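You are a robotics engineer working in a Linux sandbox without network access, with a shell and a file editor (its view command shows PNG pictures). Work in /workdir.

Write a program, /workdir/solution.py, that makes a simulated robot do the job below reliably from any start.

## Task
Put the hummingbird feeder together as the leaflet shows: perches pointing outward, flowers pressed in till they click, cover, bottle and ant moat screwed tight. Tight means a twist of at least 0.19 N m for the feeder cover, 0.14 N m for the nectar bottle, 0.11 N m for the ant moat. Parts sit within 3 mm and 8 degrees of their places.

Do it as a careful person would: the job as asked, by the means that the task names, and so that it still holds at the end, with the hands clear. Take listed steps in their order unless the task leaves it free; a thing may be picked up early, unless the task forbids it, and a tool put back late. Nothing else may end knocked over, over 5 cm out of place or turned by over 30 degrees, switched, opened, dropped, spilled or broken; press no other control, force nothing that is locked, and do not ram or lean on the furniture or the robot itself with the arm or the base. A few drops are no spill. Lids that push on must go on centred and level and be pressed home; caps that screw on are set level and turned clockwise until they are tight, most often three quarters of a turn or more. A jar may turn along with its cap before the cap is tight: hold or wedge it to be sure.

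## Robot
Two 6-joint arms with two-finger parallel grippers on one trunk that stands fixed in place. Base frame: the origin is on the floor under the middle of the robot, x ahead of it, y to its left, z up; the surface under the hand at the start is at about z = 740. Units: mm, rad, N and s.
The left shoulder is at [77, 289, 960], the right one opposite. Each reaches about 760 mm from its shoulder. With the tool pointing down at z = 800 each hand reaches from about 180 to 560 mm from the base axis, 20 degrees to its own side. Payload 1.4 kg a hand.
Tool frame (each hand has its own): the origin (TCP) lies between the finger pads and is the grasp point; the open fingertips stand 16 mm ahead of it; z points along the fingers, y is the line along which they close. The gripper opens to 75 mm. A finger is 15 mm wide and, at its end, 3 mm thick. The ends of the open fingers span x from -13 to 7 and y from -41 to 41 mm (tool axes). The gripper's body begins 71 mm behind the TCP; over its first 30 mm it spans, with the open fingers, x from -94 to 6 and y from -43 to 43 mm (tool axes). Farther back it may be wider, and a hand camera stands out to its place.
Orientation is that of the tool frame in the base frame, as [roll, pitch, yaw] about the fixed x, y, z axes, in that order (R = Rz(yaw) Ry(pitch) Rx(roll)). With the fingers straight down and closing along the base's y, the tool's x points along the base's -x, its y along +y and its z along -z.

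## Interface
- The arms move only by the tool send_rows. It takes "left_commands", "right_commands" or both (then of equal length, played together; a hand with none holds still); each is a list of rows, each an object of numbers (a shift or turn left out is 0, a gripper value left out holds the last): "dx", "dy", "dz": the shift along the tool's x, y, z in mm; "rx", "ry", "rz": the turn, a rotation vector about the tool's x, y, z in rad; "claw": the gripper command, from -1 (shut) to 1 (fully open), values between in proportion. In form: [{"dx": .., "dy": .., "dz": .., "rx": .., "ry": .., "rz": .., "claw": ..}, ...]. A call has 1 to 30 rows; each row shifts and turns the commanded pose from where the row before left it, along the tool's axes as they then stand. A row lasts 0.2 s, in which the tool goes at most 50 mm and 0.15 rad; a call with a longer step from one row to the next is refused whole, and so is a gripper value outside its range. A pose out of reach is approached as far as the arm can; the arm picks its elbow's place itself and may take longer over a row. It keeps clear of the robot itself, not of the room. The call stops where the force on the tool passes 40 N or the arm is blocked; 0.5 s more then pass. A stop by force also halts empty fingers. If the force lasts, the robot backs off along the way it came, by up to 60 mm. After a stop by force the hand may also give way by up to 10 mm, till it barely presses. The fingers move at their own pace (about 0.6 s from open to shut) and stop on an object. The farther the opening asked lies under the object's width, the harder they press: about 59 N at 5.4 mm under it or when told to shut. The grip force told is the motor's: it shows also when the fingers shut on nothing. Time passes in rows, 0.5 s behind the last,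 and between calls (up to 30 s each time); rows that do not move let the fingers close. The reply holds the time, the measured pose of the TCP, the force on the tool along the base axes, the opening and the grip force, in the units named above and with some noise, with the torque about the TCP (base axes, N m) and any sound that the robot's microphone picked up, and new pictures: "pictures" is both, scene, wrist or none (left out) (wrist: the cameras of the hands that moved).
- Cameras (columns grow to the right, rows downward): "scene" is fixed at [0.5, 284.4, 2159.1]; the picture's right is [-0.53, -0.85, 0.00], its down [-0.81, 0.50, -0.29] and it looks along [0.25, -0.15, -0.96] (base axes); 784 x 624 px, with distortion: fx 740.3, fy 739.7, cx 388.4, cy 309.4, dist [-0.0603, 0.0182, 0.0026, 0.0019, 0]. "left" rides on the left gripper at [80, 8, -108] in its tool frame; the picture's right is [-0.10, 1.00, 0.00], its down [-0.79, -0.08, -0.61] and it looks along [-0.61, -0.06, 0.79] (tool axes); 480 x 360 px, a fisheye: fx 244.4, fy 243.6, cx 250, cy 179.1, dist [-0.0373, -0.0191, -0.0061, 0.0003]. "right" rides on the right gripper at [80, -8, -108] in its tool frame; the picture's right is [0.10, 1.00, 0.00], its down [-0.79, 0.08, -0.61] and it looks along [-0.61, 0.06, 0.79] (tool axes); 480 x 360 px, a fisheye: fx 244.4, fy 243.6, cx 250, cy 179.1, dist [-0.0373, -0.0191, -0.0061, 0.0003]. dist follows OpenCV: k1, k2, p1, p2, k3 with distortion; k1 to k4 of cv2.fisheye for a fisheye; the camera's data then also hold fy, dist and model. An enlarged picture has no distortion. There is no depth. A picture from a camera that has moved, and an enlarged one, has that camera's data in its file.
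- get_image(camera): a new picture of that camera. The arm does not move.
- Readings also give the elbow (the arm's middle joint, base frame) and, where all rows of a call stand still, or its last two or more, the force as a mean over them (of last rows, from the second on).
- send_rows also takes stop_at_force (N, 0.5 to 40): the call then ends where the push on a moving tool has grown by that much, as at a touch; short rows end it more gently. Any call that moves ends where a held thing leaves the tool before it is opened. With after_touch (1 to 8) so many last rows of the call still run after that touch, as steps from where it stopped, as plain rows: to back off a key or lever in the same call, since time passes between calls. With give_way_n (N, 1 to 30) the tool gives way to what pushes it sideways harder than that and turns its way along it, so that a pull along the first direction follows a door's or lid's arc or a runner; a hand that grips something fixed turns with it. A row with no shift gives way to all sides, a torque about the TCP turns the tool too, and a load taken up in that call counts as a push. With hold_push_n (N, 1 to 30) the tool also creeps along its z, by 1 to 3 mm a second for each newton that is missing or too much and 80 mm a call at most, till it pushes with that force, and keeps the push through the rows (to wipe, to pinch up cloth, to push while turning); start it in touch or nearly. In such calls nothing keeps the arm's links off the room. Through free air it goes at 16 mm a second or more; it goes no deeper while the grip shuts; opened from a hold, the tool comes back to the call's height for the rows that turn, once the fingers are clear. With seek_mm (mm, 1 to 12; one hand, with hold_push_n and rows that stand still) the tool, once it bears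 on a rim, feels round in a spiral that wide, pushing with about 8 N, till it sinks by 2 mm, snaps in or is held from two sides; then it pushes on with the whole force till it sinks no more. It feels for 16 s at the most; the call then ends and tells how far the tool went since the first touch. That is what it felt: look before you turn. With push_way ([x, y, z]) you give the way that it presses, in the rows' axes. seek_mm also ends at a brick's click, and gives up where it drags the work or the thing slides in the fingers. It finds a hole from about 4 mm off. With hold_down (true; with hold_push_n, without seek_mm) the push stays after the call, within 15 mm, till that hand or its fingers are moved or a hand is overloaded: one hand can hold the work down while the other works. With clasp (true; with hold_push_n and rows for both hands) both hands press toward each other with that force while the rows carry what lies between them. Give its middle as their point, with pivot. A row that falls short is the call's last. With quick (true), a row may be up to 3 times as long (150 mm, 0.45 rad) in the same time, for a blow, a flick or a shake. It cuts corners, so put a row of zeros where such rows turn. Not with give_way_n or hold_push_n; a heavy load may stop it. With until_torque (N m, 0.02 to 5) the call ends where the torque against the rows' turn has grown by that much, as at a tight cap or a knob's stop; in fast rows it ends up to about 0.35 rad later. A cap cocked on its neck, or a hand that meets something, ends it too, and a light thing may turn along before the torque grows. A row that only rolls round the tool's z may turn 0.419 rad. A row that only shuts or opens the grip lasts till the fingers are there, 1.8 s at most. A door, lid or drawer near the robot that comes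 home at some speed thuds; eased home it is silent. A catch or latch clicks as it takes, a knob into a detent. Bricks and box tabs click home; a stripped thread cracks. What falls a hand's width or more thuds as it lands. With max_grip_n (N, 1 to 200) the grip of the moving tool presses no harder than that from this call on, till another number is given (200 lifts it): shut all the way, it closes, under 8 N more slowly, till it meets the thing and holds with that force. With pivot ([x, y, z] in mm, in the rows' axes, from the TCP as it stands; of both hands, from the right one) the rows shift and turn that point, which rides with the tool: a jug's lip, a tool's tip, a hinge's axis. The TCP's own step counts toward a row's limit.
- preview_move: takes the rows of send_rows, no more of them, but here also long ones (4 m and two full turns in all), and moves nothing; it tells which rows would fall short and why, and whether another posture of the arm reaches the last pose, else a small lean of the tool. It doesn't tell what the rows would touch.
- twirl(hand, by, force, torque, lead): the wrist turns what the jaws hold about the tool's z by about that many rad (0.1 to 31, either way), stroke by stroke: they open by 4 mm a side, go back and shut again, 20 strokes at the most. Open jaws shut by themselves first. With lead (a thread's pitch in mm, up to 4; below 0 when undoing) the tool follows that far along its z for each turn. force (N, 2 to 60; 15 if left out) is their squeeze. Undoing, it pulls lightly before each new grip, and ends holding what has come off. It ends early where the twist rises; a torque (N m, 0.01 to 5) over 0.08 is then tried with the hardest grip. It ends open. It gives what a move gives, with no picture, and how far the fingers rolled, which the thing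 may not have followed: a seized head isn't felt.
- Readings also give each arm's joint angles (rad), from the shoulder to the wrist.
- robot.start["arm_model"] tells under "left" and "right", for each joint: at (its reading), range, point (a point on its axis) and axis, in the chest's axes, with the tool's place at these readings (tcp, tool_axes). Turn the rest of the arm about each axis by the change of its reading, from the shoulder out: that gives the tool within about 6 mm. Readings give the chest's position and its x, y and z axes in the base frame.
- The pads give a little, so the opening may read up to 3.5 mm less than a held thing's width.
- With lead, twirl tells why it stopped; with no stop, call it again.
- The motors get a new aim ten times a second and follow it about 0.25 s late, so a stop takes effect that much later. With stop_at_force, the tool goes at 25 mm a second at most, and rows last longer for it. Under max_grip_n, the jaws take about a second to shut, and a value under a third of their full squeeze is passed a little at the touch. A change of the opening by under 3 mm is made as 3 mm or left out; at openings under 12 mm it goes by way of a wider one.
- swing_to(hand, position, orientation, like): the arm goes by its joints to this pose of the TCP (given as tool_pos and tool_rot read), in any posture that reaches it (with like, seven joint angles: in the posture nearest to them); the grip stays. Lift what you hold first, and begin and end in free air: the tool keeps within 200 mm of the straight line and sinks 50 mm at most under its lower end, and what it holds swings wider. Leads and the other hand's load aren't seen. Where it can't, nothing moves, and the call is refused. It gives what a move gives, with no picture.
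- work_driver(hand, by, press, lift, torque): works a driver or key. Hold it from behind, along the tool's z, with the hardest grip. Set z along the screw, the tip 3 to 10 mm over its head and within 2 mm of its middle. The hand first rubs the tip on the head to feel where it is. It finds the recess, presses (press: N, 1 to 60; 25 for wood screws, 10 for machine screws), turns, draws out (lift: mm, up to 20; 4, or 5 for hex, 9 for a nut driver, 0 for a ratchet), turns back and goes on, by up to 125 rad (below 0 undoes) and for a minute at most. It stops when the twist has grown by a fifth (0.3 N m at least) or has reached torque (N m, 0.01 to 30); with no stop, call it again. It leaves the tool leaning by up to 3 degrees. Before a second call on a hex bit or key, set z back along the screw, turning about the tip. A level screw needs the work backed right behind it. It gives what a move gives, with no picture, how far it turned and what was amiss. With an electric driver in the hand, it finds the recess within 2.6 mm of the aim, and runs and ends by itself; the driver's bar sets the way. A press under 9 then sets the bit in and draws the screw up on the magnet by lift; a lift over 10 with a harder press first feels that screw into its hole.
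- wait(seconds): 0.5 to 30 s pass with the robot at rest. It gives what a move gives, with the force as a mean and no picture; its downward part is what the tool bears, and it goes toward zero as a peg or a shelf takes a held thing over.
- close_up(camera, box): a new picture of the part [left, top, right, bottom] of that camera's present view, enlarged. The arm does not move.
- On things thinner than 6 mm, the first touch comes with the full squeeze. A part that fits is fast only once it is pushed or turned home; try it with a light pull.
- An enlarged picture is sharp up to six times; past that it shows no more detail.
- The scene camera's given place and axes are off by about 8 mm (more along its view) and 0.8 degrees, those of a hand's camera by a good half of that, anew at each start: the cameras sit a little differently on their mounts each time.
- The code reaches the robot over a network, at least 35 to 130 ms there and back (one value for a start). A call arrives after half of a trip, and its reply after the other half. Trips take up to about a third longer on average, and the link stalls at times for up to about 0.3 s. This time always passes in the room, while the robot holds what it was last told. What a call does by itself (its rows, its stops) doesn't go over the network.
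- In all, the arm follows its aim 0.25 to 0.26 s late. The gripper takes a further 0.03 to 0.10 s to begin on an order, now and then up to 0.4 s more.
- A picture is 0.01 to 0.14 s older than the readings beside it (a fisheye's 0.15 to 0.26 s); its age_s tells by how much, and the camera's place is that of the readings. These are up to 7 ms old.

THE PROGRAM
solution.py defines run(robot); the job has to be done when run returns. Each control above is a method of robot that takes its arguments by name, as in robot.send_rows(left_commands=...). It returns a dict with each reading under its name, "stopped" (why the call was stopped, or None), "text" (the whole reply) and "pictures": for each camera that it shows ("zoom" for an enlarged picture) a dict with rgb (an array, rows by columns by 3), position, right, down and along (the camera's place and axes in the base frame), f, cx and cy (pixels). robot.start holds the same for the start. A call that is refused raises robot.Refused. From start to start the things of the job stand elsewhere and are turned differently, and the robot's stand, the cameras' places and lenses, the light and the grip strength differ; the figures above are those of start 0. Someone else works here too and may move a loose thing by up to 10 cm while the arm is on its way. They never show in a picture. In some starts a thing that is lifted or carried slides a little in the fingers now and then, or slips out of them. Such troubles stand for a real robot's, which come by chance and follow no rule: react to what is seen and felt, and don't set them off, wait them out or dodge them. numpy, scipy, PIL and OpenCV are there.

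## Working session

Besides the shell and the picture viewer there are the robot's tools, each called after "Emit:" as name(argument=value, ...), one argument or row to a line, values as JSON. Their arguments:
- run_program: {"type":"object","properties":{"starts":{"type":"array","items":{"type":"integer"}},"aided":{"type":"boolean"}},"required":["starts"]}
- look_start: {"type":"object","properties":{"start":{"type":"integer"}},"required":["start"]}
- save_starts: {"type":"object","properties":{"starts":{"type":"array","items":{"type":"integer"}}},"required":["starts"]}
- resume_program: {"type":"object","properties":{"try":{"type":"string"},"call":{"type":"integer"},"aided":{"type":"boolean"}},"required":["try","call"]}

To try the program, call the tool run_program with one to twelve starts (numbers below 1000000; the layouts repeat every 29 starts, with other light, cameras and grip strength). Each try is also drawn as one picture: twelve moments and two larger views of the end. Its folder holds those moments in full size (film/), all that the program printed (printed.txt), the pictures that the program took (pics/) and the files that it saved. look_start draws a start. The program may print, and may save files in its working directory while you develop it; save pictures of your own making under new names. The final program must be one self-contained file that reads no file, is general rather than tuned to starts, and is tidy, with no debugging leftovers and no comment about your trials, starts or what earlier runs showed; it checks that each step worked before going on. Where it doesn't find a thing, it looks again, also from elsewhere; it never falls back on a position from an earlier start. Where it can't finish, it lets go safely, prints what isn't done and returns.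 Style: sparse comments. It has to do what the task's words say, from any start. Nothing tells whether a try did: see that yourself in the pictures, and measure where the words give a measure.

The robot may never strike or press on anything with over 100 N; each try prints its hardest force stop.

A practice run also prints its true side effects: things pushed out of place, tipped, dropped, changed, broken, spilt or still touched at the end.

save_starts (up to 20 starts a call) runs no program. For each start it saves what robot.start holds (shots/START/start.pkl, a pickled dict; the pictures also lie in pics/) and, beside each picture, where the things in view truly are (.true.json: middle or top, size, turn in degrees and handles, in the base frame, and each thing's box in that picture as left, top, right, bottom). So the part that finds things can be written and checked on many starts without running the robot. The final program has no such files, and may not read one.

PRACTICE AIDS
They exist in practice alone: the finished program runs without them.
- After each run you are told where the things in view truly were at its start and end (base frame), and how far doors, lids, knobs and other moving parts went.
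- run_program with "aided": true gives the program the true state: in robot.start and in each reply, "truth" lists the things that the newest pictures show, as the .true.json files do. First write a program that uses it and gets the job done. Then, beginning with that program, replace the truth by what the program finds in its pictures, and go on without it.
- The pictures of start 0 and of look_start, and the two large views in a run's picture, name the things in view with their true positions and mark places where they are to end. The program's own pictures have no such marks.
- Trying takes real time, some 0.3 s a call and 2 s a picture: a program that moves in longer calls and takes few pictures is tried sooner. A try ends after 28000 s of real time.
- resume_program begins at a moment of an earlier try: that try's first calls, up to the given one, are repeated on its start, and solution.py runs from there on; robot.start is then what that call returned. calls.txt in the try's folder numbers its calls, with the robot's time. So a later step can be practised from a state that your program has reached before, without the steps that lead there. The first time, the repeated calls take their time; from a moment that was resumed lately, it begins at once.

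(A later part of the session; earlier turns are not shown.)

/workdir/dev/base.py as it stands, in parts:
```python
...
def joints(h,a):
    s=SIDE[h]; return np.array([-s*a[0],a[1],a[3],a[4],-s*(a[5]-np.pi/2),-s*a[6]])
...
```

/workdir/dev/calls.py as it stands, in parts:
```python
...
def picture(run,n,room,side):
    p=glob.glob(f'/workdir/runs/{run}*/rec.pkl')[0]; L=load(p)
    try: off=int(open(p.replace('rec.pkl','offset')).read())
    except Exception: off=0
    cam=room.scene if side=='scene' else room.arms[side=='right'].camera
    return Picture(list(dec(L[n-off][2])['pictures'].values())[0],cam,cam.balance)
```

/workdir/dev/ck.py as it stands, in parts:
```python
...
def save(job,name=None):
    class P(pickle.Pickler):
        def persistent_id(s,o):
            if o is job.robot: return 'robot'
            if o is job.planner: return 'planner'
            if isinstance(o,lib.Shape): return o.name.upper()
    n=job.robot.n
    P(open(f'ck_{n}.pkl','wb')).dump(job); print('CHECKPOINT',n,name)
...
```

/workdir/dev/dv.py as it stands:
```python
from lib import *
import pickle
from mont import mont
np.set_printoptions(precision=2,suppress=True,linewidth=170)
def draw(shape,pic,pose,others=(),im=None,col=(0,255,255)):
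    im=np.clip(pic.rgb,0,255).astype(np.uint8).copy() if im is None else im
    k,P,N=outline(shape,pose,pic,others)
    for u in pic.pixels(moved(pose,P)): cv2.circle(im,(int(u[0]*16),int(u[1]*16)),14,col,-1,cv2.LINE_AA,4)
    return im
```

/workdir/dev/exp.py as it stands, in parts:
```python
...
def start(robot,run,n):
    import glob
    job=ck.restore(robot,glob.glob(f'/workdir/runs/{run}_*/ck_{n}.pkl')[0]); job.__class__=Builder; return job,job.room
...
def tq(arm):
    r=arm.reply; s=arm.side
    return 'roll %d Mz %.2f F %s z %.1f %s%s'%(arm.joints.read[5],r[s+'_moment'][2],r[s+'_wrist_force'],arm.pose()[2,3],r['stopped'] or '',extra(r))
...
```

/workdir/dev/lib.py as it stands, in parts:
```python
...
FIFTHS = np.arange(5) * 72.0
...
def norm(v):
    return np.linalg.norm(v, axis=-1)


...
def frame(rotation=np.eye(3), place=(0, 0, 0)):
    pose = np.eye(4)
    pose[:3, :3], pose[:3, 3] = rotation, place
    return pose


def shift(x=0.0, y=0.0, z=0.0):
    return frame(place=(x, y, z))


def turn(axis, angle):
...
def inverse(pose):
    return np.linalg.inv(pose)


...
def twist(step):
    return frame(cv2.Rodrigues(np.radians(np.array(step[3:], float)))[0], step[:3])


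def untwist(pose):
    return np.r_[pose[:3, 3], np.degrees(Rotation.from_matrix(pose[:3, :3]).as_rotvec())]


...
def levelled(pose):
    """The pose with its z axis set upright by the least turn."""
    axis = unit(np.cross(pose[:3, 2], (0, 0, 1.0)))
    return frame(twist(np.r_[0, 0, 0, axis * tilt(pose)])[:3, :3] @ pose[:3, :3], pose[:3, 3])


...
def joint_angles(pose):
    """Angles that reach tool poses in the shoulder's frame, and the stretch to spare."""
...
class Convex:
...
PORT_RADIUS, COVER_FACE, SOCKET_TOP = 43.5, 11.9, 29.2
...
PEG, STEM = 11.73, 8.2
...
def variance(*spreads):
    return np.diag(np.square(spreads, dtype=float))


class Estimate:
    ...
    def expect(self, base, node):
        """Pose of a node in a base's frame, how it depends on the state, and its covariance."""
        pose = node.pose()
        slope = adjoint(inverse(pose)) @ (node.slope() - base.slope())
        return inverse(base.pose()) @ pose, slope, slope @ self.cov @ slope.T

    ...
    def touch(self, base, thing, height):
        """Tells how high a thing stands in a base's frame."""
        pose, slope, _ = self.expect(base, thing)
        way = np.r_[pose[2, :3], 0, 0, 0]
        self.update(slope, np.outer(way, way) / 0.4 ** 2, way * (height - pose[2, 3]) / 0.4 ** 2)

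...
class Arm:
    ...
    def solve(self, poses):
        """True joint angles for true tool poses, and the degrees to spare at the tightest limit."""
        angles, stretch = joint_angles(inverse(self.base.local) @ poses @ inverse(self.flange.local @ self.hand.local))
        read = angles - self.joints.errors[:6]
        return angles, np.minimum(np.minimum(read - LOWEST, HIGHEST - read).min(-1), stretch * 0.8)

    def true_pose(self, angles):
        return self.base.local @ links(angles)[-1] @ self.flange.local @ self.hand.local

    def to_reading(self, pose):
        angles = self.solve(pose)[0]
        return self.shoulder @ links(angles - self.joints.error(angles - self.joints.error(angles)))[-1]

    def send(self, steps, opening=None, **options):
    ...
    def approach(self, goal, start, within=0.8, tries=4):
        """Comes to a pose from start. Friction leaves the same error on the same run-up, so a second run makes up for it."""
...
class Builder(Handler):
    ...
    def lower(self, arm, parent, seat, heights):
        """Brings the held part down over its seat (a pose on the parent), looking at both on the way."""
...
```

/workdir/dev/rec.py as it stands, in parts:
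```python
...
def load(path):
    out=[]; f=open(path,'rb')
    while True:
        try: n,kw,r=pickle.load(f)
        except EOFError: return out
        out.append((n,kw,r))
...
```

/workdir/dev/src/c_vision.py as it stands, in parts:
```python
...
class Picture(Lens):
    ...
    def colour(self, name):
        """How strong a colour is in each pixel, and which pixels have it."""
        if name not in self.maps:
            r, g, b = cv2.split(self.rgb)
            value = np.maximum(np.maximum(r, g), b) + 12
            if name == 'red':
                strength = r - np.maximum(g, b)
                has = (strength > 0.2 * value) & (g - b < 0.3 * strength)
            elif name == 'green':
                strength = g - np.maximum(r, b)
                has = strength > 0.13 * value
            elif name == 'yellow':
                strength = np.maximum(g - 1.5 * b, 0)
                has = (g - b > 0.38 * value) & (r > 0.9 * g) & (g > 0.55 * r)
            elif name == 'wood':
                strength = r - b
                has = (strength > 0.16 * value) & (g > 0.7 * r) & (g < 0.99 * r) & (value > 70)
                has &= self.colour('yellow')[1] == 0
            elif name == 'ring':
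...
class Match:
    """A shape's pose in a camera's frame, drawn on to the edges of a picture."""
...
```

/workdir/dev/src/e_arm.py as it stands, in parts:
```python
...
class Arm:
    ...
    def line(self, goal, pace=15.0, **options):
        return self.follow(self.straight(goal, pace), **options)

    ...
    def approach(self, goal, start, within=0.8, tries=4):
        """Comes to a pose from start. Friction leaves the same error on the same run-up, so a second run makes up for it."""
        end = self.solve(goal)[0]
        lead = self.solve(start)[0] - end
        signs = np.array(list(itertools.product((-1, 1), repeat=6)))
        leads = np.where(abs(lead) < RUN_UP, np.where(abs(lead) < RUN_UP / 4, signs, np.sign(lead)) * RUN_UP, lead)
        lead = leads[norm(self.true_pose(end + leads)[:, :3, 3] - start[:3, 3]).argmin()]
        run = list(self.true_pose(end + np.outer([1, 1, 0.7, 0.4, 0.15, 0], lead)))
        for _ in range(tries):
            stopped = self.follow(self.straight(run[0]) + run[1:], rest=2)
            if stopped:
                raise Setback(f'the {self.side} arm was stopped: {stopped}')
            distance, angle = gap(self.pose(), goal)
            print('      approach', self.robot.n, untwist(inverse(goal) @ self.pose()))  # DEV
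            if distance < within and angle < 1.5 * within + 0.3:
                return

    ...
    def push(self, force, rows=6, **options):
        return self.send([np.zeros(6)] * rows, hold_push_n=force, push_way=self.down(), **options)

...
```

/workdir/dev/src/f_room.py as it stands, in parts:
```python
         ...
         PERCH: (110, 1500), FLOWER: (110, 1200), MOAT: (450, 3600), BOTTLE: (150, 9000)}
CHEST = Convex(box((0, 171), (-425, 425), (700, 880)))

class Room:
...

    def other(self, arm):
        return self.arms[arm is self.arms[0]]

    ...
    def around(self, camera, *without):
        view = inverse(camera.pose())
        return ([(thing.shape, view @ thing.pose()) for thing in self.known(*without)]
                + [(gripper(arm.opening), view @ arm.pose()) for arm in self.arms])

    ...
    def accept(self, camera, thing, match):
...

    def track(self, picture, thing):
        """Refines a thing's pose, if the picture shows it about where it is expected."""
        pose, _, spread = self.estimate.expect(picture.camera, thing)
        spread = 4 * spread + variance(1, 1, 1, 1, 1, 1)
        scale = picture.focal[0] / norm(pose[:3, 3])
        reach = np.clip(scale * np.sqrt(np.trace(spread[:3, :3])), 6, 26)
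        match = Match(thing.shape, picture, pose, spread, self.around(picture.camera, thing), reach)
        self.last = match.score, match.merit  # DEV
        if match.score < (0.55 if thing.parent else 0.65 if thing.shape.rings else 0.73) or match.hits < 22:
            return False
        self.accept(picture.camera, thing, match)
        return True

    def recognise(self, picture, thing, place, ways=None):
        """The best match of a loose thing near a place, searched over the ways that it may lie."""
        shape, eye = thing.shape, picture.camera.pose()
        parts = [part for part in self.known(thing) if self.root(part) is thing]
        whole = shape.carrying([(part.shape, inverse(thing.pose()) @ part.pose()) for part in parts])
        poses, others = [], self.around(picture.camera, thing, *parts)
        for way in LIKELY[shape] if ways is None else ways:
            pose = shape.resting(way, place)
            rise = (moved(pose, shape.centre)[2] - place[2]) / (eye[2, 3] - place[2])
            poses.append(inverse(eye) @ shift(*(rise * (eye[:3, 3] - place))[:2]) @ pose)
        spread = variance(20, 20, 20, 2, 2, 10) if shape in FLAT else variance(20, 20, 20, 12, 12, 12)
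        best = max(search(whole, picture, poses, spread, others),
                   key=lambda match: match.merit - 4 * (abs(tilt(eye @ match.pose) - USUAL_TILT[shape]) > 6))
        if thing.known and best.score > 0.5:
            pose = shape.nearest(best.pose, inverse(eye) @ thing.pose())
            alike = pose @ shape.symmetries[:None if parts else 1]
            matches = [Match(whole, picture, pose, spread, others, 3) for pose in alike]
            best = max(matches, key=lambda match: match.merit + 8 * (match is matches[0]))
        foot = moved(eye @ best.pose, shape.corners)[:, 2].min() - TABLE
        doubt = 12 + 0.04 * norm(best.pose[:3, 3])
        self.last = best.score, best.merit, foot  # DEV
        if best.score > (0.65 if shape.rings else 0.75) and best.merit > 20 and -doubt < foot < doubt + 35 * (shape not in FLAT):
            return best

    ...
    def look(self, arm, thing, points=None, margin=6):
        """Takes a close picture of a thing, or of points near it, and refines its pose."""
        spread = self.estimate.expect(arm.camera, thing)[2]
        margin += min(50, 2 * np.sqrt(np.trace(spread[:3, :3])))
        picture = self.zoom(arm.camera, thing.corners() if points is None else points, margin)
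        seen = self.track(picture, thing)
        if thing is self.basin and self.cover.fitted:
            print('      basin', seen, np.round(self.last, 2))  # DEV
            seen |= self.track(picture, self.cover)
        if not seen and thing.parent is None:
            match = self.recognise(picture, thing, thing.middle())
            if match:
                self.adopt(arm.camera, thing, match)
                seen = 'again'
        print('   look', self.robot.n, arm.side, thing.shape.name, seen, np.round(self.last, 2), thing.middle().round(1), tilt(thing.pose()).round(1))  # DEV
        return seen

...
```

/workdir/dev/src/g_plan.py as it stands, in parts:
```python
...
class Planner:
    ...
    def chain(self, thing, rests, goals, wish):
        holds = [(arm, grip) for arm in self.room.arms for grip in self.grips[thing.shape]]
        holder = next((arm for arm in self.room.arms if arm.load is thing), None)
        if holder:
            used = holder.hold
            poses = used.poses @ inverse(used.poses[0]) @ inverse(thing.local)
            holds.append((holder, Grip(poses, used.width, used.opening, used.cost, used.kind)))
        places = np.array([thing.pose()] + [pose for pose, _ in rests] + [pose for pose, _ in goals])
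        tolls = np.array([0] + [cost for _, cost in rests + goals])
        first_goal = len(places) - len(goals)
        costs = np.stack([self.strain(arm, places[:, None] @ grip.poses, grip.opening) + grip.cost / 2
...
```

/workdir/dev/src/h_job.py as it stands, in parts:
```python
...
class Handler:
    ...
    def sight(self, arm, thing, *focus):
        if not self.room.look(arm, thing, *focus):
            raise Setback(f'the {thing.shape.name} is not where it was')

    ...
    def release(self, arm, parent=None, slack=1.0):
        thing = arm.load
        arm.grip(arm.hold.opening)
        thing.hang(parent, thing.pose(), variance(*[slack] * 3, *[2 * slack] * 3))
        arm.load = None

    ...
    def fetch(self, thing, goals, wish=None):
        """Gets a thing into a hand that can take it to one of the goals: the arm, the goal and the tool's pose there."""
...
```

View /workdir/pics/m.png

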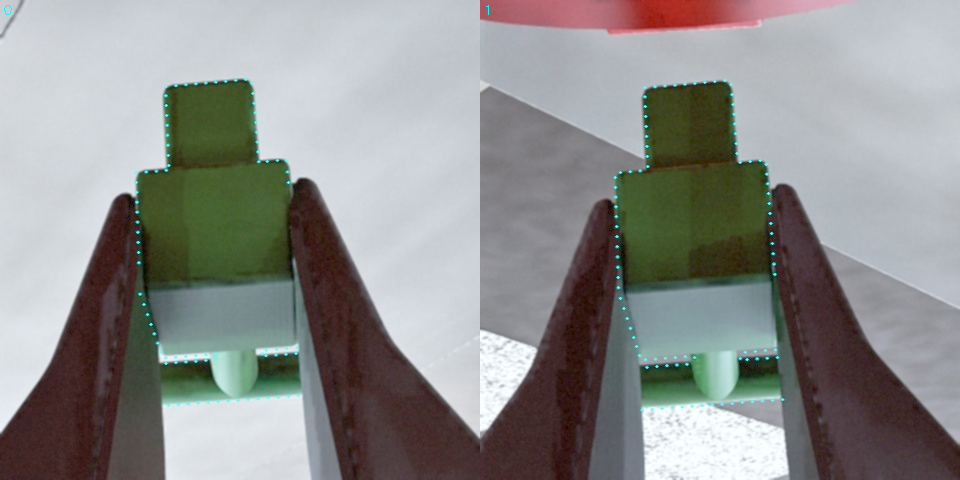

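```bash
cd /workdir/dev && python - <<'E'
s=open('src/c_vision.py').read()
s=s.replace("""                strength = g - np.maximum(r, b)
                has = strength > 0.13""","""                strength = np.maximum(g - np.maximum(r, b), np.minimum(g - 2 * b, 4 * g - 3 * r) * (value < 70))
                has = strength > 0.13""")
open('src/c_vision.py','w').write(s)
s=open('src/f_room.py').read()
a=s.index("    def track(self"); b=s.index("    def recognise(self")
s=s[:a]+'''    def track(self, picture, thing):
        """Refines a thing's pose from a picture: True if it shows about where expected, None if it may, else False."""
        pose, _, spread = self.estimate.expect(picture.camera, thing)
        spread = 4 * spread + variance(1, 1, 1, 1, 1, 1)
        scale = picture.focal[0] / norm(pose[:3, 3])
        reach = np.clip(scale * np.sqrt(np.trace(spread[:3, :3])), 6, 26)
        others = self.around(picture.camera, thing)
        match = Match(thing.shape, picture, pose, spread, others, reach)
        if self.holder(thing) and match.score < 0.78:
            hand, wide = pose @ inverse(thing.local), variance(3, 3, 3, 6, 6, 6)
            slid = max((Match(thing.shape, picture, hand @ twist(slide) @ thing.local, wide, others, 26) for slide in SLIDES),
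                       key=lambda match: match.merit)
            match = slid if slid.score > match.score + 0.1 and slid.merit > match.merit + 6 else match
        self.last = match.score, match.merit  # DEV
        if match.score < (0.55 if thing.parent else 0.65 if thing.shape.rings else 0.73) or match.hits < 22:
            return None if match.score > 0.42 or match.merit == -np.inf else False
        self.accept(picture.camera, thing, match)
        return True

'''+s[b:]
s=s.replace("CHEST = Convex(","SLIDES = [(x, 0, z, 0, pitch, 0) for x, z in ((0, 0), (4, 0), (-4, 0), (0, 4), (0, -4)) for pitch in (-12, 0, 12)]\nCHEST = Convex(")
s=s.replace("""    def other(self, arm):""","""    def holder(self, thing):
        return next((arm for arm in self.arms if arm.load is thing), None)

    def other(self, arm):""")
s=s.replace("""            print('      basin', seen, np.round(self.last, 2))  # DEV
            seen |= self.track(picture, self.cover)
""","""            seen = self.track(picture, self.cover) or seen
""")
s=s.replace("seen = 'again'","seen = True")
open('src/f_room.py','w').write(s)
s=open('src/g_plan.py').read()
s=s.replace("holder = next((arm for arm in self.room.arms if arm.load is thing), None)","holder = self.room.holder(thing)")
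open('src/g_plan.py','w').write(s)
s=open('src/h_job.py').read()
s=s.replace("""        if not self.room.look(arm, thing, *focus):
""","""        if self.room.look(arm, thing, *focus) is False:
""")
open('src/h_job.py','w').write(s)
s=open('src/e_arm.py').read()
s=s.replace("""            print('      approach', self.robot.n, untwist(inverse(goal) @ self.pose()))  # DEV
""","")
open('src/e_arm.py','w').write(s)
E
python build.py; cat > cur.py <<'E'
from exp import *
def main(robot):
    job,room=start(robot,'026',310)
    basin,cover=room.basin,room.cover
    seats=[turn(Z,a)@shift(PORT_RADIUS,0,COVER_FACE) for a in FIFTHS]
    for thing in [room.things[i] for i in (11,12,13)]:
        arm,i,tool=job.fetch(thing,[(cover.pose()@s,0) for s in seats]); seats.pop(i); seat=inverse(cover.pose())@tool@thing.local
        def rel(): return untwist(inverse(cover.pose()@seat)@thing.pose())
        def where(tag): print(tag,robot.n,rel()[:3],tq(arm))
        heights=(STEM+25,STEM+10,STEM+3.5)
        for k in range(3):
            tool=job.lower(arm,cover,seat,heights); heights=(STEM+8,STEM+3)
            ck.save(job,'over')
            for h in (STEM-2,STEM-4,STEM-6):
                arm.line(shift(z=h-rel()[2])@arm.pose(),2.0); where('== down')
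            if rel()[2]<STEM-3: break
            room.estimate.touch(cover,thing,COVER_FACE+STEM-0.1*arm.reply[arm.side+'_wrist_force'][2]); where('touched')
        else: return
        for f in (10,15,20,25,30):
            arm.push(f); where(f'push {f}')
        arm.push(1); where('ease')
        job.release(arm,cover); thing.fitted=True
        arm.line(arm.pose()@shift(z=-40)); room.look(arm,thing); where('left'); ck.save(job,'in')
E
```

```text
(no output)
```

Emit:
resume_program(
  try="026_start0",
  call=101,
)

```text
start 0: the program ran to its end; ended at 258 s after 47 calls; force stops 0; side effects: feeder flower4 is still touched; picture: runs/027_start0/film.png
truly, at the start (base frame, mm): feeder basin middle [478.0, -58.0, 754.0], turned 28.0 degrees; perch middle [257.0, 315.0, 746.0], turned 84.0 degrees; perch middle [253.0, 96.0, 746.0], turned -163.0 degrees; perch middle [328.0, 168.0, 754.0], turned -70.0 degrees; perch middle [314.0, -17.0, 746.0], turned 77.0 degrees; perch middle [562.0, 385.0, 746.0], turned 41.0 degrees; feeder cover middle [332.0, -322.0, 756.0], turned 85.0 degrees; feeding flower middle [482.0, 348.0, 750.0], turned -105.0 degrees; feeding flower middle [545.0, 152.0, 750.0], turned 124.0 degrees; feeding flower middle [277.0, 367.0, 750.0], turned 63.0 degrees; feeding flower middle [244.0, -76.0, 750.0], turned 86.0 degrees; feeding flower middle [531.0, 212.0, 750.0], turned 172.0 degrees; nectar bottle middle [539.0, -229.0, 827.0], turned -28.0 degrees; ant moat middle [548.0, -431.0, 762.0], turned -108.0 degrees; drying board middle [400.0, 240.0, 750.0], turned -90.0 degrees; bottle block middle [563.0, -311.0, 755.0], turned -98.0 degrees
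truly, at the end (base frame, mm): feeder basin middle [535.0, 6.0, 754.0], turned 30.0 degrees; perch middle [257.0, 315.0, 746.0], turned 84.0 degrees; perch middle [253.0, 96.0, 746.0], turned -163.0 degrees; perch middle [328.0, 168.0, 754.0], turned -70.0 degrees; perch middle [314.0, -17.0, 746.0], turned 77.0 degrees; perch middle [562.0, 385.0, 746.0], turned 41.0 degrees; feeder cover middle [315.0, -375.0, 756.0], turned 77.0 degrees; feeding flower middle [482.0, 348.0, 750.0], turned -105.0 degrees; feeding flower middle [545.0, 152.0, 750.0], turned 124.0 degrees; feeding flower middle [300.0, -117.0, 750.0], turned 38.0 degrees; feeding flower middle [332.0, -190.0, 811.0], turned 85.0 degrees; feeding flower middle [531.0, 212.0, 750.0], turned 172.0 degrees; nectar bottle middle [539.0, -229.0, 827.0], turned -28.0 degrees; ant moat middle [548.0, -431.0, 762.0], turned -108.0 degrees; bottle block middle [563.0, -311.0, 755.0], turned -98.0 degrees; drying board middle [400.0, 240.0, 750.0], turned -90.0 degrees
cpu 9 calls 357 Traceback (most recent call last):
  File "/workdir/dev/exp.py", line 11, in run
    try: msg=cur.main(robot)
             ~~~~~~~~^^^^^^^
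  File "/workdir/dev/cur.py", line 12, in main
    tool=job.lower(arm,cover,seat,heights); heights=(STEM+8,STEM+3)
  File "/workdir/dev/lib.py", line 1478, in lower
    self.sight(arm, self.room.basin, (parent.pose() @ seat)[None, :3, 3], 80 if thing.shape is COVER else 50)
    ~~~~~~~~~~^^^^^^^^^^^^^^^^^^^^^^^^^^^^^^^^^^^^^^^^^^^^^^^^^^^^^^^^^^^^^^^^^^^^^^^^^^^^^^^^^^^^^^^^^^^^^^^
  File "/workdir/dev/lib.py", line 1360, in sight
    raise Setback(f'the {thing.shape.name} is not where it was')
lib.Setback: the basin is not where it was
```

Emit:
resume_program(
  try="026_start0",
  call=310,
)

```text
start 0: the program ran to its end; ended at 583 s after 45 calls; force stops 0; side effects: feeder flower3 is still touched; picture: runs/028_start0/film.png
truly, at the start (base frame, mm): feeder basin middle [478.0, -58.0, 754.0], turned 28.0 degrees; perch middle [257.0, 315.0, 746.0], turned 84.0 degrees; perch middle [253.0, 96.0, 746.0], turned -163.0 degrees; perch middle [328.0, 168.0, 754.0], turned -70.0 degrees; perch middle [314.0, -17.0, 746.0], turned 77.0 degrees; perch middle [562.0, 385.0, 746.0], turned 41.0 degrees; feeder cover middle [332.0, -322.0, 756.0], turned 85.0 degrees; feeding flower middle [482.0, 348.0, 750.0], turned -105.0 degrees; feeding flower middle [545.0, 152.0, 750.0], turned 124.0 degrees; feeding flower middle [277.0, 367.0, 750.0], turned 63.0 degrees; feeding flower middle [244.0, -76.0, 750.0], turned 86.0 degrees; feeding flower middle [531.0, 212.0, 750.0], turned 172.0 degrees; nectar bottle middle [539.0, -229.0, 827.0], turned -28.0 degrees; ant moat middle [548.0, -431.0, 762.0], turned -108.0 degrees; drying board middle [400.0, 240.0, 750.0], turned -90.0 degrees; bottle block middle [563.0, -311.0, 755.0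], turned -98.0 degrees
truly, at the end (base frame, mm): feeder basin middle [301.0, -161.0, 754.0], turned -42.0 degrees; perch middle [257.0, 315.0, 746.0], turned 84.0 degrees; perch middle [314.0, -67.0, 757.0], turned 85.0 degrees; perch middle [328.0, 168.0, 754.0], turned -70.0 degrees; perch middle [394.0, -138.0, 757.0], turned 12.0 degrees; perch middle [351.0, -236.0, 757.0], turned -59.0 degrees; feeder cover middle [305.0, -157.0, 776.0], turned 38.0 degrees; feeding flower middle [482.0, 348.0, 750.0], turned -105.0 degrees; feeding flower middle [545.0, 152.0, 750.0], turned 124.0 degrees; feeding flower middle [307.0, -113.0, 784.0], turned -143.0 degrees; feeding flower middle [531.0, 212.0, 750.0], turned 172.0 degrees; nectar bottle middle [539.0, -229.0, 827.0], turned -28.0 degrees; ant moat middle [548.0, -431.0, 762.0], turned -108.0 degrees; bottle block middle [563.0, -311.0, 755.0], turned -98.0 degrees; drying board middle [400.0, 240.0, 750.0], turned -90.0 degrees; leaflet middle [751.0, -37.0, 873.0], turned -87.0 degrees
cpu 4 calls 355 None
```

```bash
cd /workdir/dev && ./lg | head -80 | cut -c1-150
```

```text
 plan flower [('left', 'main', 0, 0, ([ 302., -117., 794.]), (1))]
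 look 312 left flower True [ 1.16 0. 0.95 79.87] [271. 365.4 750.4] 0.0
 look 314 left flower True [ 1.77 0. 0.94 76.38] [271. 365.4 750.4] 0.0
 at 317 [-0.73 0.25 -0.58 0.11 0.02 -0.04] [-1.0, 0.2, 2.5]
 gripped flower 12.2 13.6 59.3
 look 320 left flower True [ 0.4 0. 0.86 50.09] [271.1 364.6 773.4] 0.5
 in hand [-0.15 0.11 -0.55 0.15 -0.28 -0.28]
 plan flower [('left', 'main', 0, 0, ([ 302., -117., 795.]), (1))]
 look 323 left basin True [ 6.04 0. 0.96 68.73] [ 306.7 -164.9 753.4] 0.0
 look 324 left flower True [ 2.74 0. 0.84 47.08] [ 303.1 -120. 806.4] 0.1
 over 325 [ 2.89 5.13 17.14 0.92 -0.44 0.17]
 look 326 left basin True [ 4.62 2. 0.97 53.33] [ 305.1 -167.2 753.4] 0.0
 look 327 left flower True [ 0.87 0. 0.84 46.31] [ 300.4 -113.4 791.6] 0.8
 over 331 [-0.74 -0.26 12.03 -0.38 0.42 0.02]
CHECKPOINT 331 over
== down 332 [-0.22 -0.77 8.2 ] roll 83 Mz 0.04 F [-1.6, 1.7, 5.8] z 803.0 
== down 333 [ 1.11 -1.54 7.65] roll 83 Mz 0.02 F [-0.6, -2.8, 10.6] z 802.5 
== down 334 [ 1.58 -1.73 6.39] roll 83 Mz 0.04 F [-1.4, -1.7, 17.4] z 801.3 
touched 334 [ 1.6 -1.75 6.44] roll 83 Mz 0.04 F [-1.4, -1.7, 17.4] z 801.3 
 look 337 left basin True [ 7.46 0. 0.95 56.1 ] [ 305.6 -166.7 753.4] 0.0
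 look 338 left flower True [ 0.25 2. 0.86 49.63] [ 301.8 -122.9 788.1] 2.4
 over 342 [ 1.38 0.92 11.25 0.12 -0.19 0.11]
CHECKPOINT 342 over
== down 343 [1.13 0.64 8.83] roll 82 Mz -0.01 F [-1.9, 2.3, 3.1] z 803.5 
== down 344 [ 3.54 -0.79 7.88] roll 82 Mz 0.01 F [-0.7, -4.0, 11.5] z 802.5 
== down 345 [ 3.51 -0.43 6.66] roll 82 Mz -0.02 F [-1.9, 0.2, 15.4] z 801.3 
touched 345 [ 3.5 -0.43 6.65] roll 82 Mz -0.02 F [-1.9, 0.2, 15.4] z 801.3 
 look 347 left basin True [ 7.12 0. 0.97 52.38] [ 305.8 -166.6 753.4] 0.0
 look 348 left flower True [ 3.09 0. 0.85 46.46] [ 304.2 -116.9 783.4] 0.5
 over 352 [ 0.67 -1.22 12.79 -0.1 0.06 -0.02]
CHECKPOINT 352 over
== down 353 [ 2. -1.07 8.65] roll 82 Mz -0.01 F [0.7, -5.3, 8.0] z 803.9 
== down 354 [ 2.48 -1.19 7.95] roll 82 Mz 0.01 F [-0.8, -0.5, 10.6] z 803.2 
== down 355 [ 2.73 -1.09 6.47] roll 82 Mz -0.02 F [-1.8, -1.5, 18.6] z 801.7 
touched 355 [ 2.7 -1.07 6.39] roll 82 Mz -0.02 F [-1.8, -1.5, 18.6] z 801.7 
```

```bash
cd /workdir/dev && python calls.py 028 p 380 323 326 327 337 338 347 348; python calls.py 028 327 336 | cut -c1-140
```

```text
327 close_up left
328 send_ l 8 [-2.7  3.8  5.2 -0.8  0.2  0.8]  > [ 296.7 -132.7  817.3] F [-0.3  0.1  0.7] M [0.02 0.05 0.01] w 12.2 59.1  
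329 send_ l 8 [ 1.7  2.   1.  -0.1  0.4 -0.3]  > [ 299.4 -133.7  816.7] F [-0.4  1.3  1.9] M [0.02 0.06 0.01] w 12.2 58.9  
330 send_ l 8 [-0.1 -0.1  0.3 -0.1  0.   0.3]  > [ 299.2 -133.1  815.5] F [-2.5  6.9  0.9] M [-0.02  0.07  0.05] w 12.2 59.4  
331 send_ l 8 [-0.2  0.5 -0.9 -0.3 -0.  -0.1]  > [ 299.1 -134.4  816.9] F [ 1.5 -0.6  2.1] M [0.02 0.13 0.02] w 12.2 58.9  
332 send_ l 6 [-0.1 -0.4  5.8  0.  -0.  -0. ]  > [ 299.6 -134.2  813.1] F [-1.6  1.7  5.8] M [-0.02  0.13  0.04] w 12.2 58.9  
333 send_ l 6 [-0.1 -0.3  4.   0.  -0.  -0. ]  > [ 300.5 -133.3  812.6] F [-0.6 -2.8 10.6] M [0.06 0.22 0.02] w 12.2 59.0  
334 send_ l 6 [-0.2 -0.4  5.4  0.  -0.  -0. ]  > [ 300.6 -133.   811.4] F [-1.4 -1.7 17.4] M [0.18 0.28 0.04] w 12.2 58.5  
335 send_ l 4 [-1.4  0.8 -9.5  0.7 -1.3 -0.3]  > [ 301.3 -133.7  813.1] F [-2.9  7.5  3.4] M [ 0.05 -0.05 -0.01] w 12.2 58.7  
336 send_ l 4 [-1.9 -0.4 -7.9  0.2 -0.2  0.1]  > [ 299.  -136.5  817.7] F [ 0.8 -2.4 -0.1] M [-0.03 -0.04  0.06] w 12.2 58.3  
```

View /workdir/pics/m.png

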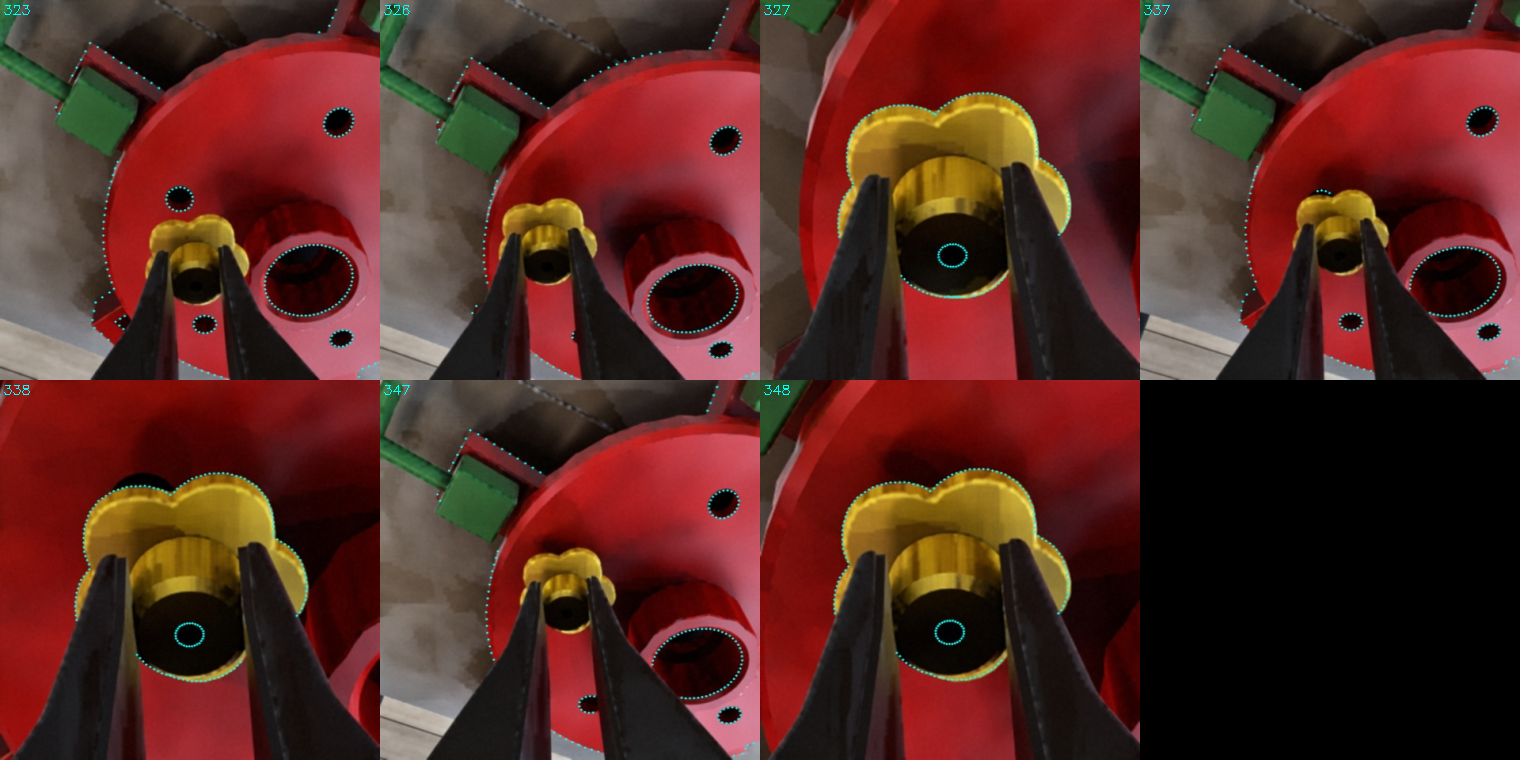

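```bash
cd /workdir/dev && cat > cur.py <<'E'
from exp import *
def main(robot):
    job,room=start(robot,'028',331)
    arm=room.arms[0]; thing=arm.load
    goal=shift(z=15)@arm.pose(); arm.line(goal)
    end=arm.solve(goal)[0]; lead=arm.solve(shift(z=11)@goal)[0]-end; print(lead)
    lead2=np.where(abs(lead)<RUN_UP,np.sign(lead)*RUN_UP,lead)
    def cycle(tag,offsets,n=6,rest=2):
        poses=[arm.to_reading(p) for p in arm.true_pose(end+np.array([0*lead]+list(offsets)))]
        steps=[untwist(inverse(a)@b) for a,b in zip(poses,poses[1:])]+[np.zeros(6)]*rest
        out=[];J=[]
        for k in range(n):
            arm.send(steps); out.append(arm.pose()[:3,3]-goal[:3,3]); J.append(arm.joints.read.copy())
        print(tag,'mean',np.mean(out,0).round(2),'sd',np.std(out,0,ddof=1).round(2),'jsd',np.std(J,0,ddof=1).round(2),'j',(np.mean(J,0)-joint_angles(inverse(arm.shoulder)@poses[0])[0]).round(2))
    cycle('now',np.outer([1,1,1,.7,.4,.15,0],lead2))
    cycle('now-',np.outer([1,1,1,.7,.4,.15,0],-lead2*0.9))
    cycle('plain',np.outer([1,1,1,.7,.4,.15,0],lead))
    cycle('fast',np.outer([1,1,1,0],lead2))
    cycle('slow',np.outer([1,1,1,.8,.6,.5,.4,.3,.24,.18,.12,.08,.04,0],lead2))
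    cycle('long',np.outer([2,2,2,1.5,1,.7,.4,.15,0],lead2))
    cycle('rest',np.outer([1,1,1,.7,.4,.15,0],lead2),rest=12)
    D=np.sign(lead)*np.array([.6,.7,.8,1.5,1,2])
    cycle('dither',np.outer([1,1,-.85,-.85,.7,.7,-.6,-.6,.5,.5,-.4,-.4,.3,.3,-.2,-.2,.1,.1,0],D))
E
```

```text
(no output)
```

Emit:
resume_program(
  try="028_start0",
  call=331,
)

```text
start 0: the program ran to its end; ended at 695 s after 49 calls; force stops 0; side effects: feeder flower3 is still touched; picture: runs/029_start0/film.png
truly, at the start (base frame, mm): feeder basin middle [478.0, -58.0, 754.0], turned 28.0 degrees; perch middle [257.0, 315.0, 746.0], turned 84.0 degrees; perch middle [253.0, 96.0, 746.0], turned -163.0 degrees; perch middle [328.0, 168.0, 754.0], turned -70.0 degrees; perch middle [314.0, -17.0, 746.0], turned 77.0 degrees; perch middle [562.0, 385.0, 746.0], turned 41.0 degrees; feeder cover middle [332.0, -322.0, 756.0], turned 85.0 degrees; feeding flower middle [482.0, 348.0, 750.0], turned -105.0 degrees; feeding flower middle [545.0, 152.0, 750.0], turned 124.0 degrees; feeding flower middle [277.0, 367.0, 750.0], turned 63.0 degrees; feeding flower middle [244.0, -76.0, 750.0], turned 86.0 degrees; feeding flower middle [531.0, 212.0, 750.0], turned 172.0 degrees; nectar bottle middle [539.0, -229.0, 827.0], turned -28.0 degrees; ant moat middle [548.0, -431.0, 762.0], turned -108.0 degrees; drying board middle [400.0, 240.0, 750.0], turned -90.0 degrees; bottle block middle [563.0, -311.0, 755.0], turned -98.0 degrees
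truly, at the end (base frame, mm): feeder basin middle [301.0, -161.0, 754.0], turned -42.0 degrees; perch middle [257.0, 315.0, 746.0], turned 84.0 degrees; perch middle [314.0, -67.0, 757.0], turned 85.0 degrees; perch middle [328.0, 168.0, 754.0], turned -70.0 degrees; perch middle [394.0, -138.0, 757.0], turned 12.0 degrees; perch middle [351.0, -236.0, 757.0], turned -59.0 degrees; feeder cover middle [305.0, -157.0, 776.0], turned 38.0 degrees; feeding flower middle [482.0, 348.0, 750.0], turned -105.0 degrees; feeding flower middle [545.0, 152.0, 750.0], turned 124.0 degrees; feeding flower middle [308.0, -116.0, 799.0], turned -142.0 degrees; feeding flower middle [531.0, 212.0, 750.0], turned 172.0 degrees; nectar bottle middle [539.0, -229.0, 827.0], turned -28.0 degrees; ant moat middle [548.0, -431.0, 762.0], turned -108.0 degrees; bottle block middle [563.0, -311.0, 755.0], turned -98.0 degrees; drying board middle [400.0, 240.0, 750.0], turned -90.0 degrees; leaflet middle [751.0, -37.0, 873.0], turned -87.0 degrees
cpu 1 calls 380 None
```

```bash
cd /workdir/dev && ./lg
```

```text
[ 0.02 -0.59 -1.44 2.03 0. 0.02]
now mean [ 1.37 -0.07 -0.69] sd [0.33 0.47 0.9 ] jsd [0.04 0.12 0.35 0.33 0.02 0.08] j [ 0.07 0.18 -0.14 0.08 -0.17 1.08]
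now- mean [ 2.51 -0.48 -4.04] sd [0.56 0.55 0.93] jsd [0.04 0.14 0.32 0.23 0.09 0.03] j [-0.1 0.7 -0.22 -0.49 -0.95 0.03]
plain mean [2.42 0.02 0.62] sd [0.2 0.25 0.24] jsd [0.02 0.06 0.16 0.17 0.01 0.02] j [-0.09 0.38 -0.69 0.39 -0.97 0.05]
fast mean [ 1.57 -0.21 -0.46] sd [0.44 0.55 1.33] jsd [0.06 0.08 0.29 0.25 0.01 0.06] j [ 0.02 0.38 -0.55 0.37 -0.3 0.91]
slow mean [ 1.82 -0.02 -0.33] sd [0.52 0.63 0.63] jsd [0.05 0.14 0.31 0.2 0.04 0.24] j [ 0.04 0.29 -0.41 0.27 -0.33 0.94]
long mean [ 1.87 0.51 -0.25] sd [0.44 0.46 0.5 ] jsd [0.06 0.18 0.3 0.25 0.08 0.13] j [ 0.15 -0.1 0.26 -0.19 -0.07 1.2 ]
rest mean [ 2.7 1.11 -0.78] sd [0.55 0.49 0.52] jsd [0.03 0.18 0.32 0.25 0.13 0.1 ] j [ 0.18 -0. 0.24 -0.2 -0.33 1.15]
dither mean [ 3.62 1.97 -2.87] sd [0.5 0.57 0.58] jsd [0.05 0.1 0.18 0.14 0.07 0.05] j [ 0.21 0.04 0.7 -0.75 -0.64 0.83]
```

```bash
cd /workdir/dev && python - <<'E'
from calls import *
p=glob.glob('/workdir/runs/029*/rec.pkl')[0]; L=load(p)
P0=None
for i,(n,k,r) in enumerate(L[1:]):
    R=frame(Rotation.from_euler('xyz',r['left_tool_rot']).as_matrix(),r['left_tool_pos'])
    a=joint_angles(inverse(shift(60,300,960))@R)[0]
    if P0 is None: P0=R;a0=a
    if i<25 or i>36: print(i,(R[:3,3]-P0[:3,3]).round(1),(a-a0).round(2),r['left_wrist_force'])
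E
```

```text
0 [0. 0. 0.] [0. 0. 0. 0. 0. 0.] [-0.9, -0.2, -1.8]
1 [0.5 0.7 5.5] [ 0.03 -0.33 -0.64  1.21 -0.13  0.91] [-1.3, 3.5, 1.2]
2 [0.7 1.5 4.2] [ 0.08 -0.23 -0.52  1.17 -0.16  0.96] [0.8, -1.8, 0.9]
3 [1.2 1.1 4.5] [ 0.11 -0.29 -0.47  1.01 -0.18  0.99] [0.2, 0.1, 2.6]
4 [0.9 1.1 2.8] [ 0.07 -0.36  0.07  0.43 -0.19  0.95] [1.3, -1.7, 0.8]
5 [1.1 2.  3.7] [ 0.14 -0.52  0.14  0.63 -0.16  1.14] [-1.5, 4.6, 0.5]
6 [1.4 1.6 4.2] [ 0.15 -0.52  0.03  0.62 -0.18  1.03] [0.2, 0.3, 2.1]
7 [2.2 0.4 1.7] [-0.03 -0.04 -0.15  0.06 -0.83 -0.07] [-2.0, 4.1, -0.9]
8 [ 0.9  1.2 -0.3] [-0.13  0.12 -0.    0.1  -0.85 -0.12] [1.3, -3.2, -2.1]
9 [2.4 0.5 2.3] [-0.05  0.21 -0.75  0.65 -0.97 -0.02] [-2.1, 4.2, -1.6]
10 [2.  1.6 0.7] [-0.07  0.12 -0.2   0.32 -1.07 -0.04] [2.3, -7.6, -1.0]
11 [1.8 1.1 0.3] [-0.08  0.1  -0.07  0.09 -0.98 -0.06] [-0.1, 1.4, -2.3]
12 [2.4 0.2 0.6] [-0.06  0.39 -0.68  0.41 -0.97 -0.03] [0.0, -2.8, -1.8]
13 [1.8 1.2 5.2] [-0.08 -0.21 -0.64  0.97 -0.98 -0.05] [-0.2, -0.2, 2.1]
14 [2.  1.7 5.3] [-0.03 -0.19 -0.71  1.13 -0.96 -0.01] [-2.0, 2.1, 1.2]
15 [1.9 1.3 5.5] [-0.06 -0.24 -0.65  1.01 -0.97 -0.04] [0.2, -0.8, 2.1]
16 [2.2 1.3 5.7] [-0.03 -0.22 -0.74  1.08 -0.97 -0.  ] [-1.1, 3.8, 1.6]
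17 [1.8 1.1 5.8] [-0.08 -0.08 -1.03  1.34 -0.96 -0.06] [0.4, -0.5, 1.6]
18 [1.6 1.7 5.6] [-0.07 -0.11 -0.93  1.39 -0.95 -0.05] [-0.5, 0.9, 1.1]
19 [1.  0.5 5.9] [ 0.01 -0.32 -0.71  1.18 -0.32  0.79] [0.6, 0.5, 1.7]
20 [0.9 0.7 5.3] [ 0.02 -0.08 -1.04  1.49 -0.29  0.79] [1.7, -1.2, 1.3]
21 [0.6 1.8 2. ] [ 0.04 -0.15 -0.14  0.73 -0.29  0.81] [2.5, -3.1, 0.0]
22 [1.8 1.2 4.1] [ 0.14 -0.16 -0.59  1.02 -0.3   0.85] [2.6, -4.0, 0.9]
23 [1.2 1.5 4.1] [ 0.09 -0.14 -0.66  1.22 -0.28  0.92] [-1.2, 3.0, -0.1]
24 [0.6 0.6 4.9] [-0.02 -0.2  -0.71  1.17 -0.31  0.75] [-0.1, 2.2, 0.7]
37 [1.1 3.  3.2] [ 0.19 -0.59  0.38  0.57 -0.16  1.07] [-0.4, 1.1, 0.1]
38 [1.9 1.8 4.8] [ 0.22 -0.89  0.59  0.14 -0.15  1.1 ] [-0.5, 0.8, 2.2]
39 [2.1 2.  4.3] [ 0.17 -0.48 -0.02  0.66 -0.42  0.95] [0.3, 1.0, 2.0]
40 [2.4 1.8 4.3] [ 0.19 -0.39 -0.18  0.73 -0.42  0.97] [0.0, 3.7, 1.2]
41 [2.5 2.2 4.3] [ 0.23 -0.41 -0.17  0.84 -0.38  1.24] [0.6, -0.2, 2.0]
42 [2.5 2.7 3.7] [ 0.24 -0.58  0.31  0.43 -0.41  1.03] [0.7, -0.5, 0.6]
43 [3.7 2.9 2. ] [ 0.32 -0.37  0.34  0.15 -0.61  0.83] [1.6, -4.7, -0.6]
44 [2.5 3.4 1.5] [ 0.23 -0.41  0.5   0.19 -0.54  0.68] [0.8, -1.4, -1.3]
45 [2.6 4.  1.1] [ 0.26 -0.53  0.83 -0.01 -0.6   0.77] [-1.5, 2.7, -0.6]
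46 [3.2 2.6 2.8] [ 0.2  -0.58  0.57 -0.03 -0.75  0.73] [1.7, -3.3, -0.1]
47 [2.5 3.1 2.2] [ 0.17 -0.63  0.79 -0.09 -0.68  0.69] [0.4, -1.0, -0.5]
48 [3.3 2.4 2.5] [ 0.24 -0.58  0.64 -0.16 -0.64  0.76] [0.0, -1.2, -0.8]
```

```bash
cd /workdir/dev && cat > cur.py <<'E'
from exp import *
def main(robot):
    job,room=start(robot,'028',331)
    arm=room.arms[0]; thing=arm.load; basin,cover=room.basin,room.cover
    rel0=inverse(cover.pose())@thing.pose()
    hole=min((turn(Z,a)@shift(PORT_RADIUS,0,COVER_FACE) for a in FIFTHS),key=lambda s:norm(s[:3,3]-rel0[:3,3]))
    seat=frame(levelled(rel0)[:3,:3],hole[:3,3])
    def rel(): return untwist(inverse(cover.pose()@seat)@thing.pose())
    def where(tag): print(tag,robot.n,arm.reply['time_s'],rel()[:3],tq(arm))
    def tool(h,x=0,y=0): return cover.pose()@seat@shift(x,y,h)@inverse(thing.local)
    for x,y in ((0,0),(1.5,0),(-1.5,0),(0,1.5),(0,-1.5),(2,2),(-2,-2)):
        arm.approach(tool(STEM+2,x,y),tool(STEM+12,x,y),0.6,3); where('over')
        arm.push(8,rows=2,seek_mm=4); where('seek')
        arm.push(1); where('ease')
        arm.line(shift(z=14)@arm.pose())
        room.look(arm,basin,(cover.pose()@seat)[None,:3,3],50)
E
```

```text
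(no output)
```

Emit:
resume_program(
  try="028_start0",
  call=331,
)

```text
start 0: the program ran to its end; ended at 724 s after 49 calls; force stops 0; side effects: feeder flower3 is still touched; picture: runs/030_start0/film.png
truly, at the start (base frame, mm): feeder basin middle [478.0, -58.0, 754.0], turned 28.0 degrees; perch middle [257.0, 315.0, 746.0], turned 84.0 degrees; perch middle [253.0, 96.0, 746.0], turned -163.0 degrees; perch middle [328.0, 168.0, 754.0], turned -70.0 degrees; perch middle [314.0, -17.0, 746.0], turned 77.0 degrees; perch middle [562.0, 385.0, 746.0], turned 41.0 degrees; feeder cover middle [332.0, -322.0, 756.0], turned 85.0 degrees; feeding flower middle [482.0, 348.0, 750.0], turned -105.0 degrees; feeding flower middle [545.0, 152.0, 750.0], turned 124.0 degrees; feeding flower middle [277.0, 367.0, 750.0], turned 63.0 degrees; feeding flower middle [244.0, -76.0, 750.0], turned 86.0 degrees; feeding flower middle [531.0, 212.0, 750.0], turned 172.0 degrees; nectar bottle middle [539.0, -229.0, 827.0], turned -28.0 degrees; ant moat middle [548.0, -431.0, 762.0], turned -108.0 degrees; drying board middle [400.0, 240.0, 750.0], turned -90.0 degrees; bottle block middle [563.0, -311.0, 755.0], turned -98.0 degrees
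truly, at the end (base frame, mm): feeder basin middle [305.0, -159.0, 759.0], turned -38.0 degrees; perch middle [257.0, 315.0, 746.0], turned 84.0 degrees; perch middle [310.0, -64.0, 764.0], turned 89.0 degrees; perch middle [328.0, 168.0, 754.0], turned -70.0 degrees; perch middle [395.0, -129.0, 761.0], turned 16.0 degrees; perch middle [359.0, -230.0, 760.0], turned -56.0 degrees; feeder cover middle [308.0, -155.0, 782.0], turned 42.0 degrees; feeding flower middle [482.0, 348.0, 750.0], turned -105.0 degrees; feeding flower middle [545.0, 152.0, 750.0], turned 124.0 degrees; feeding flower middle [304.0, -111.0, 782.0], turned -133.0 degrees; feeding flower middle [247.0, 5.0, 750.0], turned 95.0 degrees; feeding flower middle [531.0, 212.0, 750.0], turned 172.0 degrees; nectar bottle middle [539.0, -229.0, 827.0], turned -28.0 degrees; ant moat middle [548.0, -431.0, 762.0], turned -108.0 degrees; bottle block middle [563.0, -311.0, 755.0], turned -98.0 degrees; drying board middle [400.0, 240.0, 750.0], turned -90.0 degrees
cpu 6 calls 380 None
```

```bash
cd /workdir/dev && ./lg 030 260 | sed 's/roll [0-9-]* Mz [0-9.-]*//'
```

```text
over 334 552.3 [ 1.94 -0.11 11.12]  F [-0.8, 2.0, 1.0] z 806.0 
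seek 335 569.7 [ 2.82 -0.64 7.01]  F [-0.1, -1.9, 10.2] z 801.9 the left tool went since the first touch: [-0.2, 0.0, -0.1]
ease 336 571.4 [ 2.02 -0.36 8.09]  F [3.8, -5.5, 4.1] z 803.0 
 look 338 left basin True [25.55 0. 0.92 62.22] [ 305.6 -166.9 753.4] 0.0
over 341 579.5 [1.91 0.56 9.16]  F [1.2, -1.5, 1.5] z 804.0 
seek 342 594.2 [-6.57 6.68 1.01]  F [-1.0, 0.5, 4.0] z 795.9 stopped in row 2 (left hand): it sank and bears again, or is held from two sides; the commanded pose is now the measured onethe left tool went since the first touch: [-9.6, -6.1, -7.0
ease 343 596.0 [-6.41 6.58 1.3 ]  F [0.8, 0.5, 3.0] z 796.2 
 look 345 left basin True [ 6.3 0. 0.76 42.14] [ 303.2 -171. 753.7] 0.0
over 348 605.5 [-1.8 -0.83 9.63]  F [1.1, 0.2, 2.6] z 804.8 
seek 349 622.9 [-1.26 -0.67 6.18]  F [-2.5, 6.9, 8.7] z 801.3 the left tool went since the first touch: [-0.2, -0.1, 0.2]
ease 350 624.6 [-4.09 3.06 7.39]  F [-2.0, 8.3, 1.4] z 802.6 
 look 352 left basin True [ 4.5 0. 0.93 60.27] [ 303.4 -171.2 753.8] 0.0
over 355 632.8 [0.17 1.87 9.35]  F [0.7, -0.3, 1.8] z 804.5 
seek 356 635.0 [ 1.43 1.12 -0.31]  F [-0.5, 0.4, 3.1] z 794.9 stopped in row 2 (left hand): it sank and bears again, or is held from two sides; the commanded pose is now the measured onethe left tool went since the first touch: [0.2, 0.0, -0.9] 
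ease 357 636.8 [ 1.65 1.19 -0.67]  F [0.9, -0.8, 4.3] z 794.5 
 look 359 left basin True [44.68 10. 0.87 47.06] [ 303.2 -167.6 753.8] 0.0
over 362 645.1 [ 0.47 -2.19 11.78]  F [-0.8, 1.9, -0.3] z 807.2 
seek 363 663.1 [ 3.47 -5.82 -3.58]  F [-1.1, -1.5, 8.2] z 791.8 the left tool went since the first touch: [1.5, 0.6, -1.3]
ease 364 664.8 [ 3.83 -6.08 -2.71]  F [-1.9, 2.5, 1.0] z 792.7 
 look 366 left basin False [ 0.7 24.85 0.36] [ 303.2 -167.6 753.8] 0.0
over 369 674.1 [2.55 2.17 9.61]  F [-0.5, 2.7, -0.8] z 805.0 
seek 370 692.3 [ 2.57 -2.23 -4.76]  F [-5.2, 5.5, 7.0] z 790.7 the left tool went since the first touch: [-1.0, -0.1, -1.0]
ease 371 694.0 [ 3. -2.38 -3.06]  F [-1.4, 1.4, -0.8] z 792.4 
 look 373 left basin True [104.38 10. 0.87 47.25] [ 304.3 -163.5 754. ] 0.1
over 376 702.3 [-2.97 -2.69 10.95]  F [0.4, -1.1, -1.6] z 806.7 
seek 377 720.7 [-1.32 -6.06 -8.54]  F [-6.2, 5.6, 7.5] z 787.3 the left tool went since the first touch: [-1.1, 0.0, -0.8]
ease 378 722.5 [ 0.24 -7.12 -6.5 ]  F [-4.2, 8.5, -1.2] z 789.3 
 look 380 left basin False [ 0.72 30.05 1.42] [ 304.3 -163.5 754. ] 0.1
```

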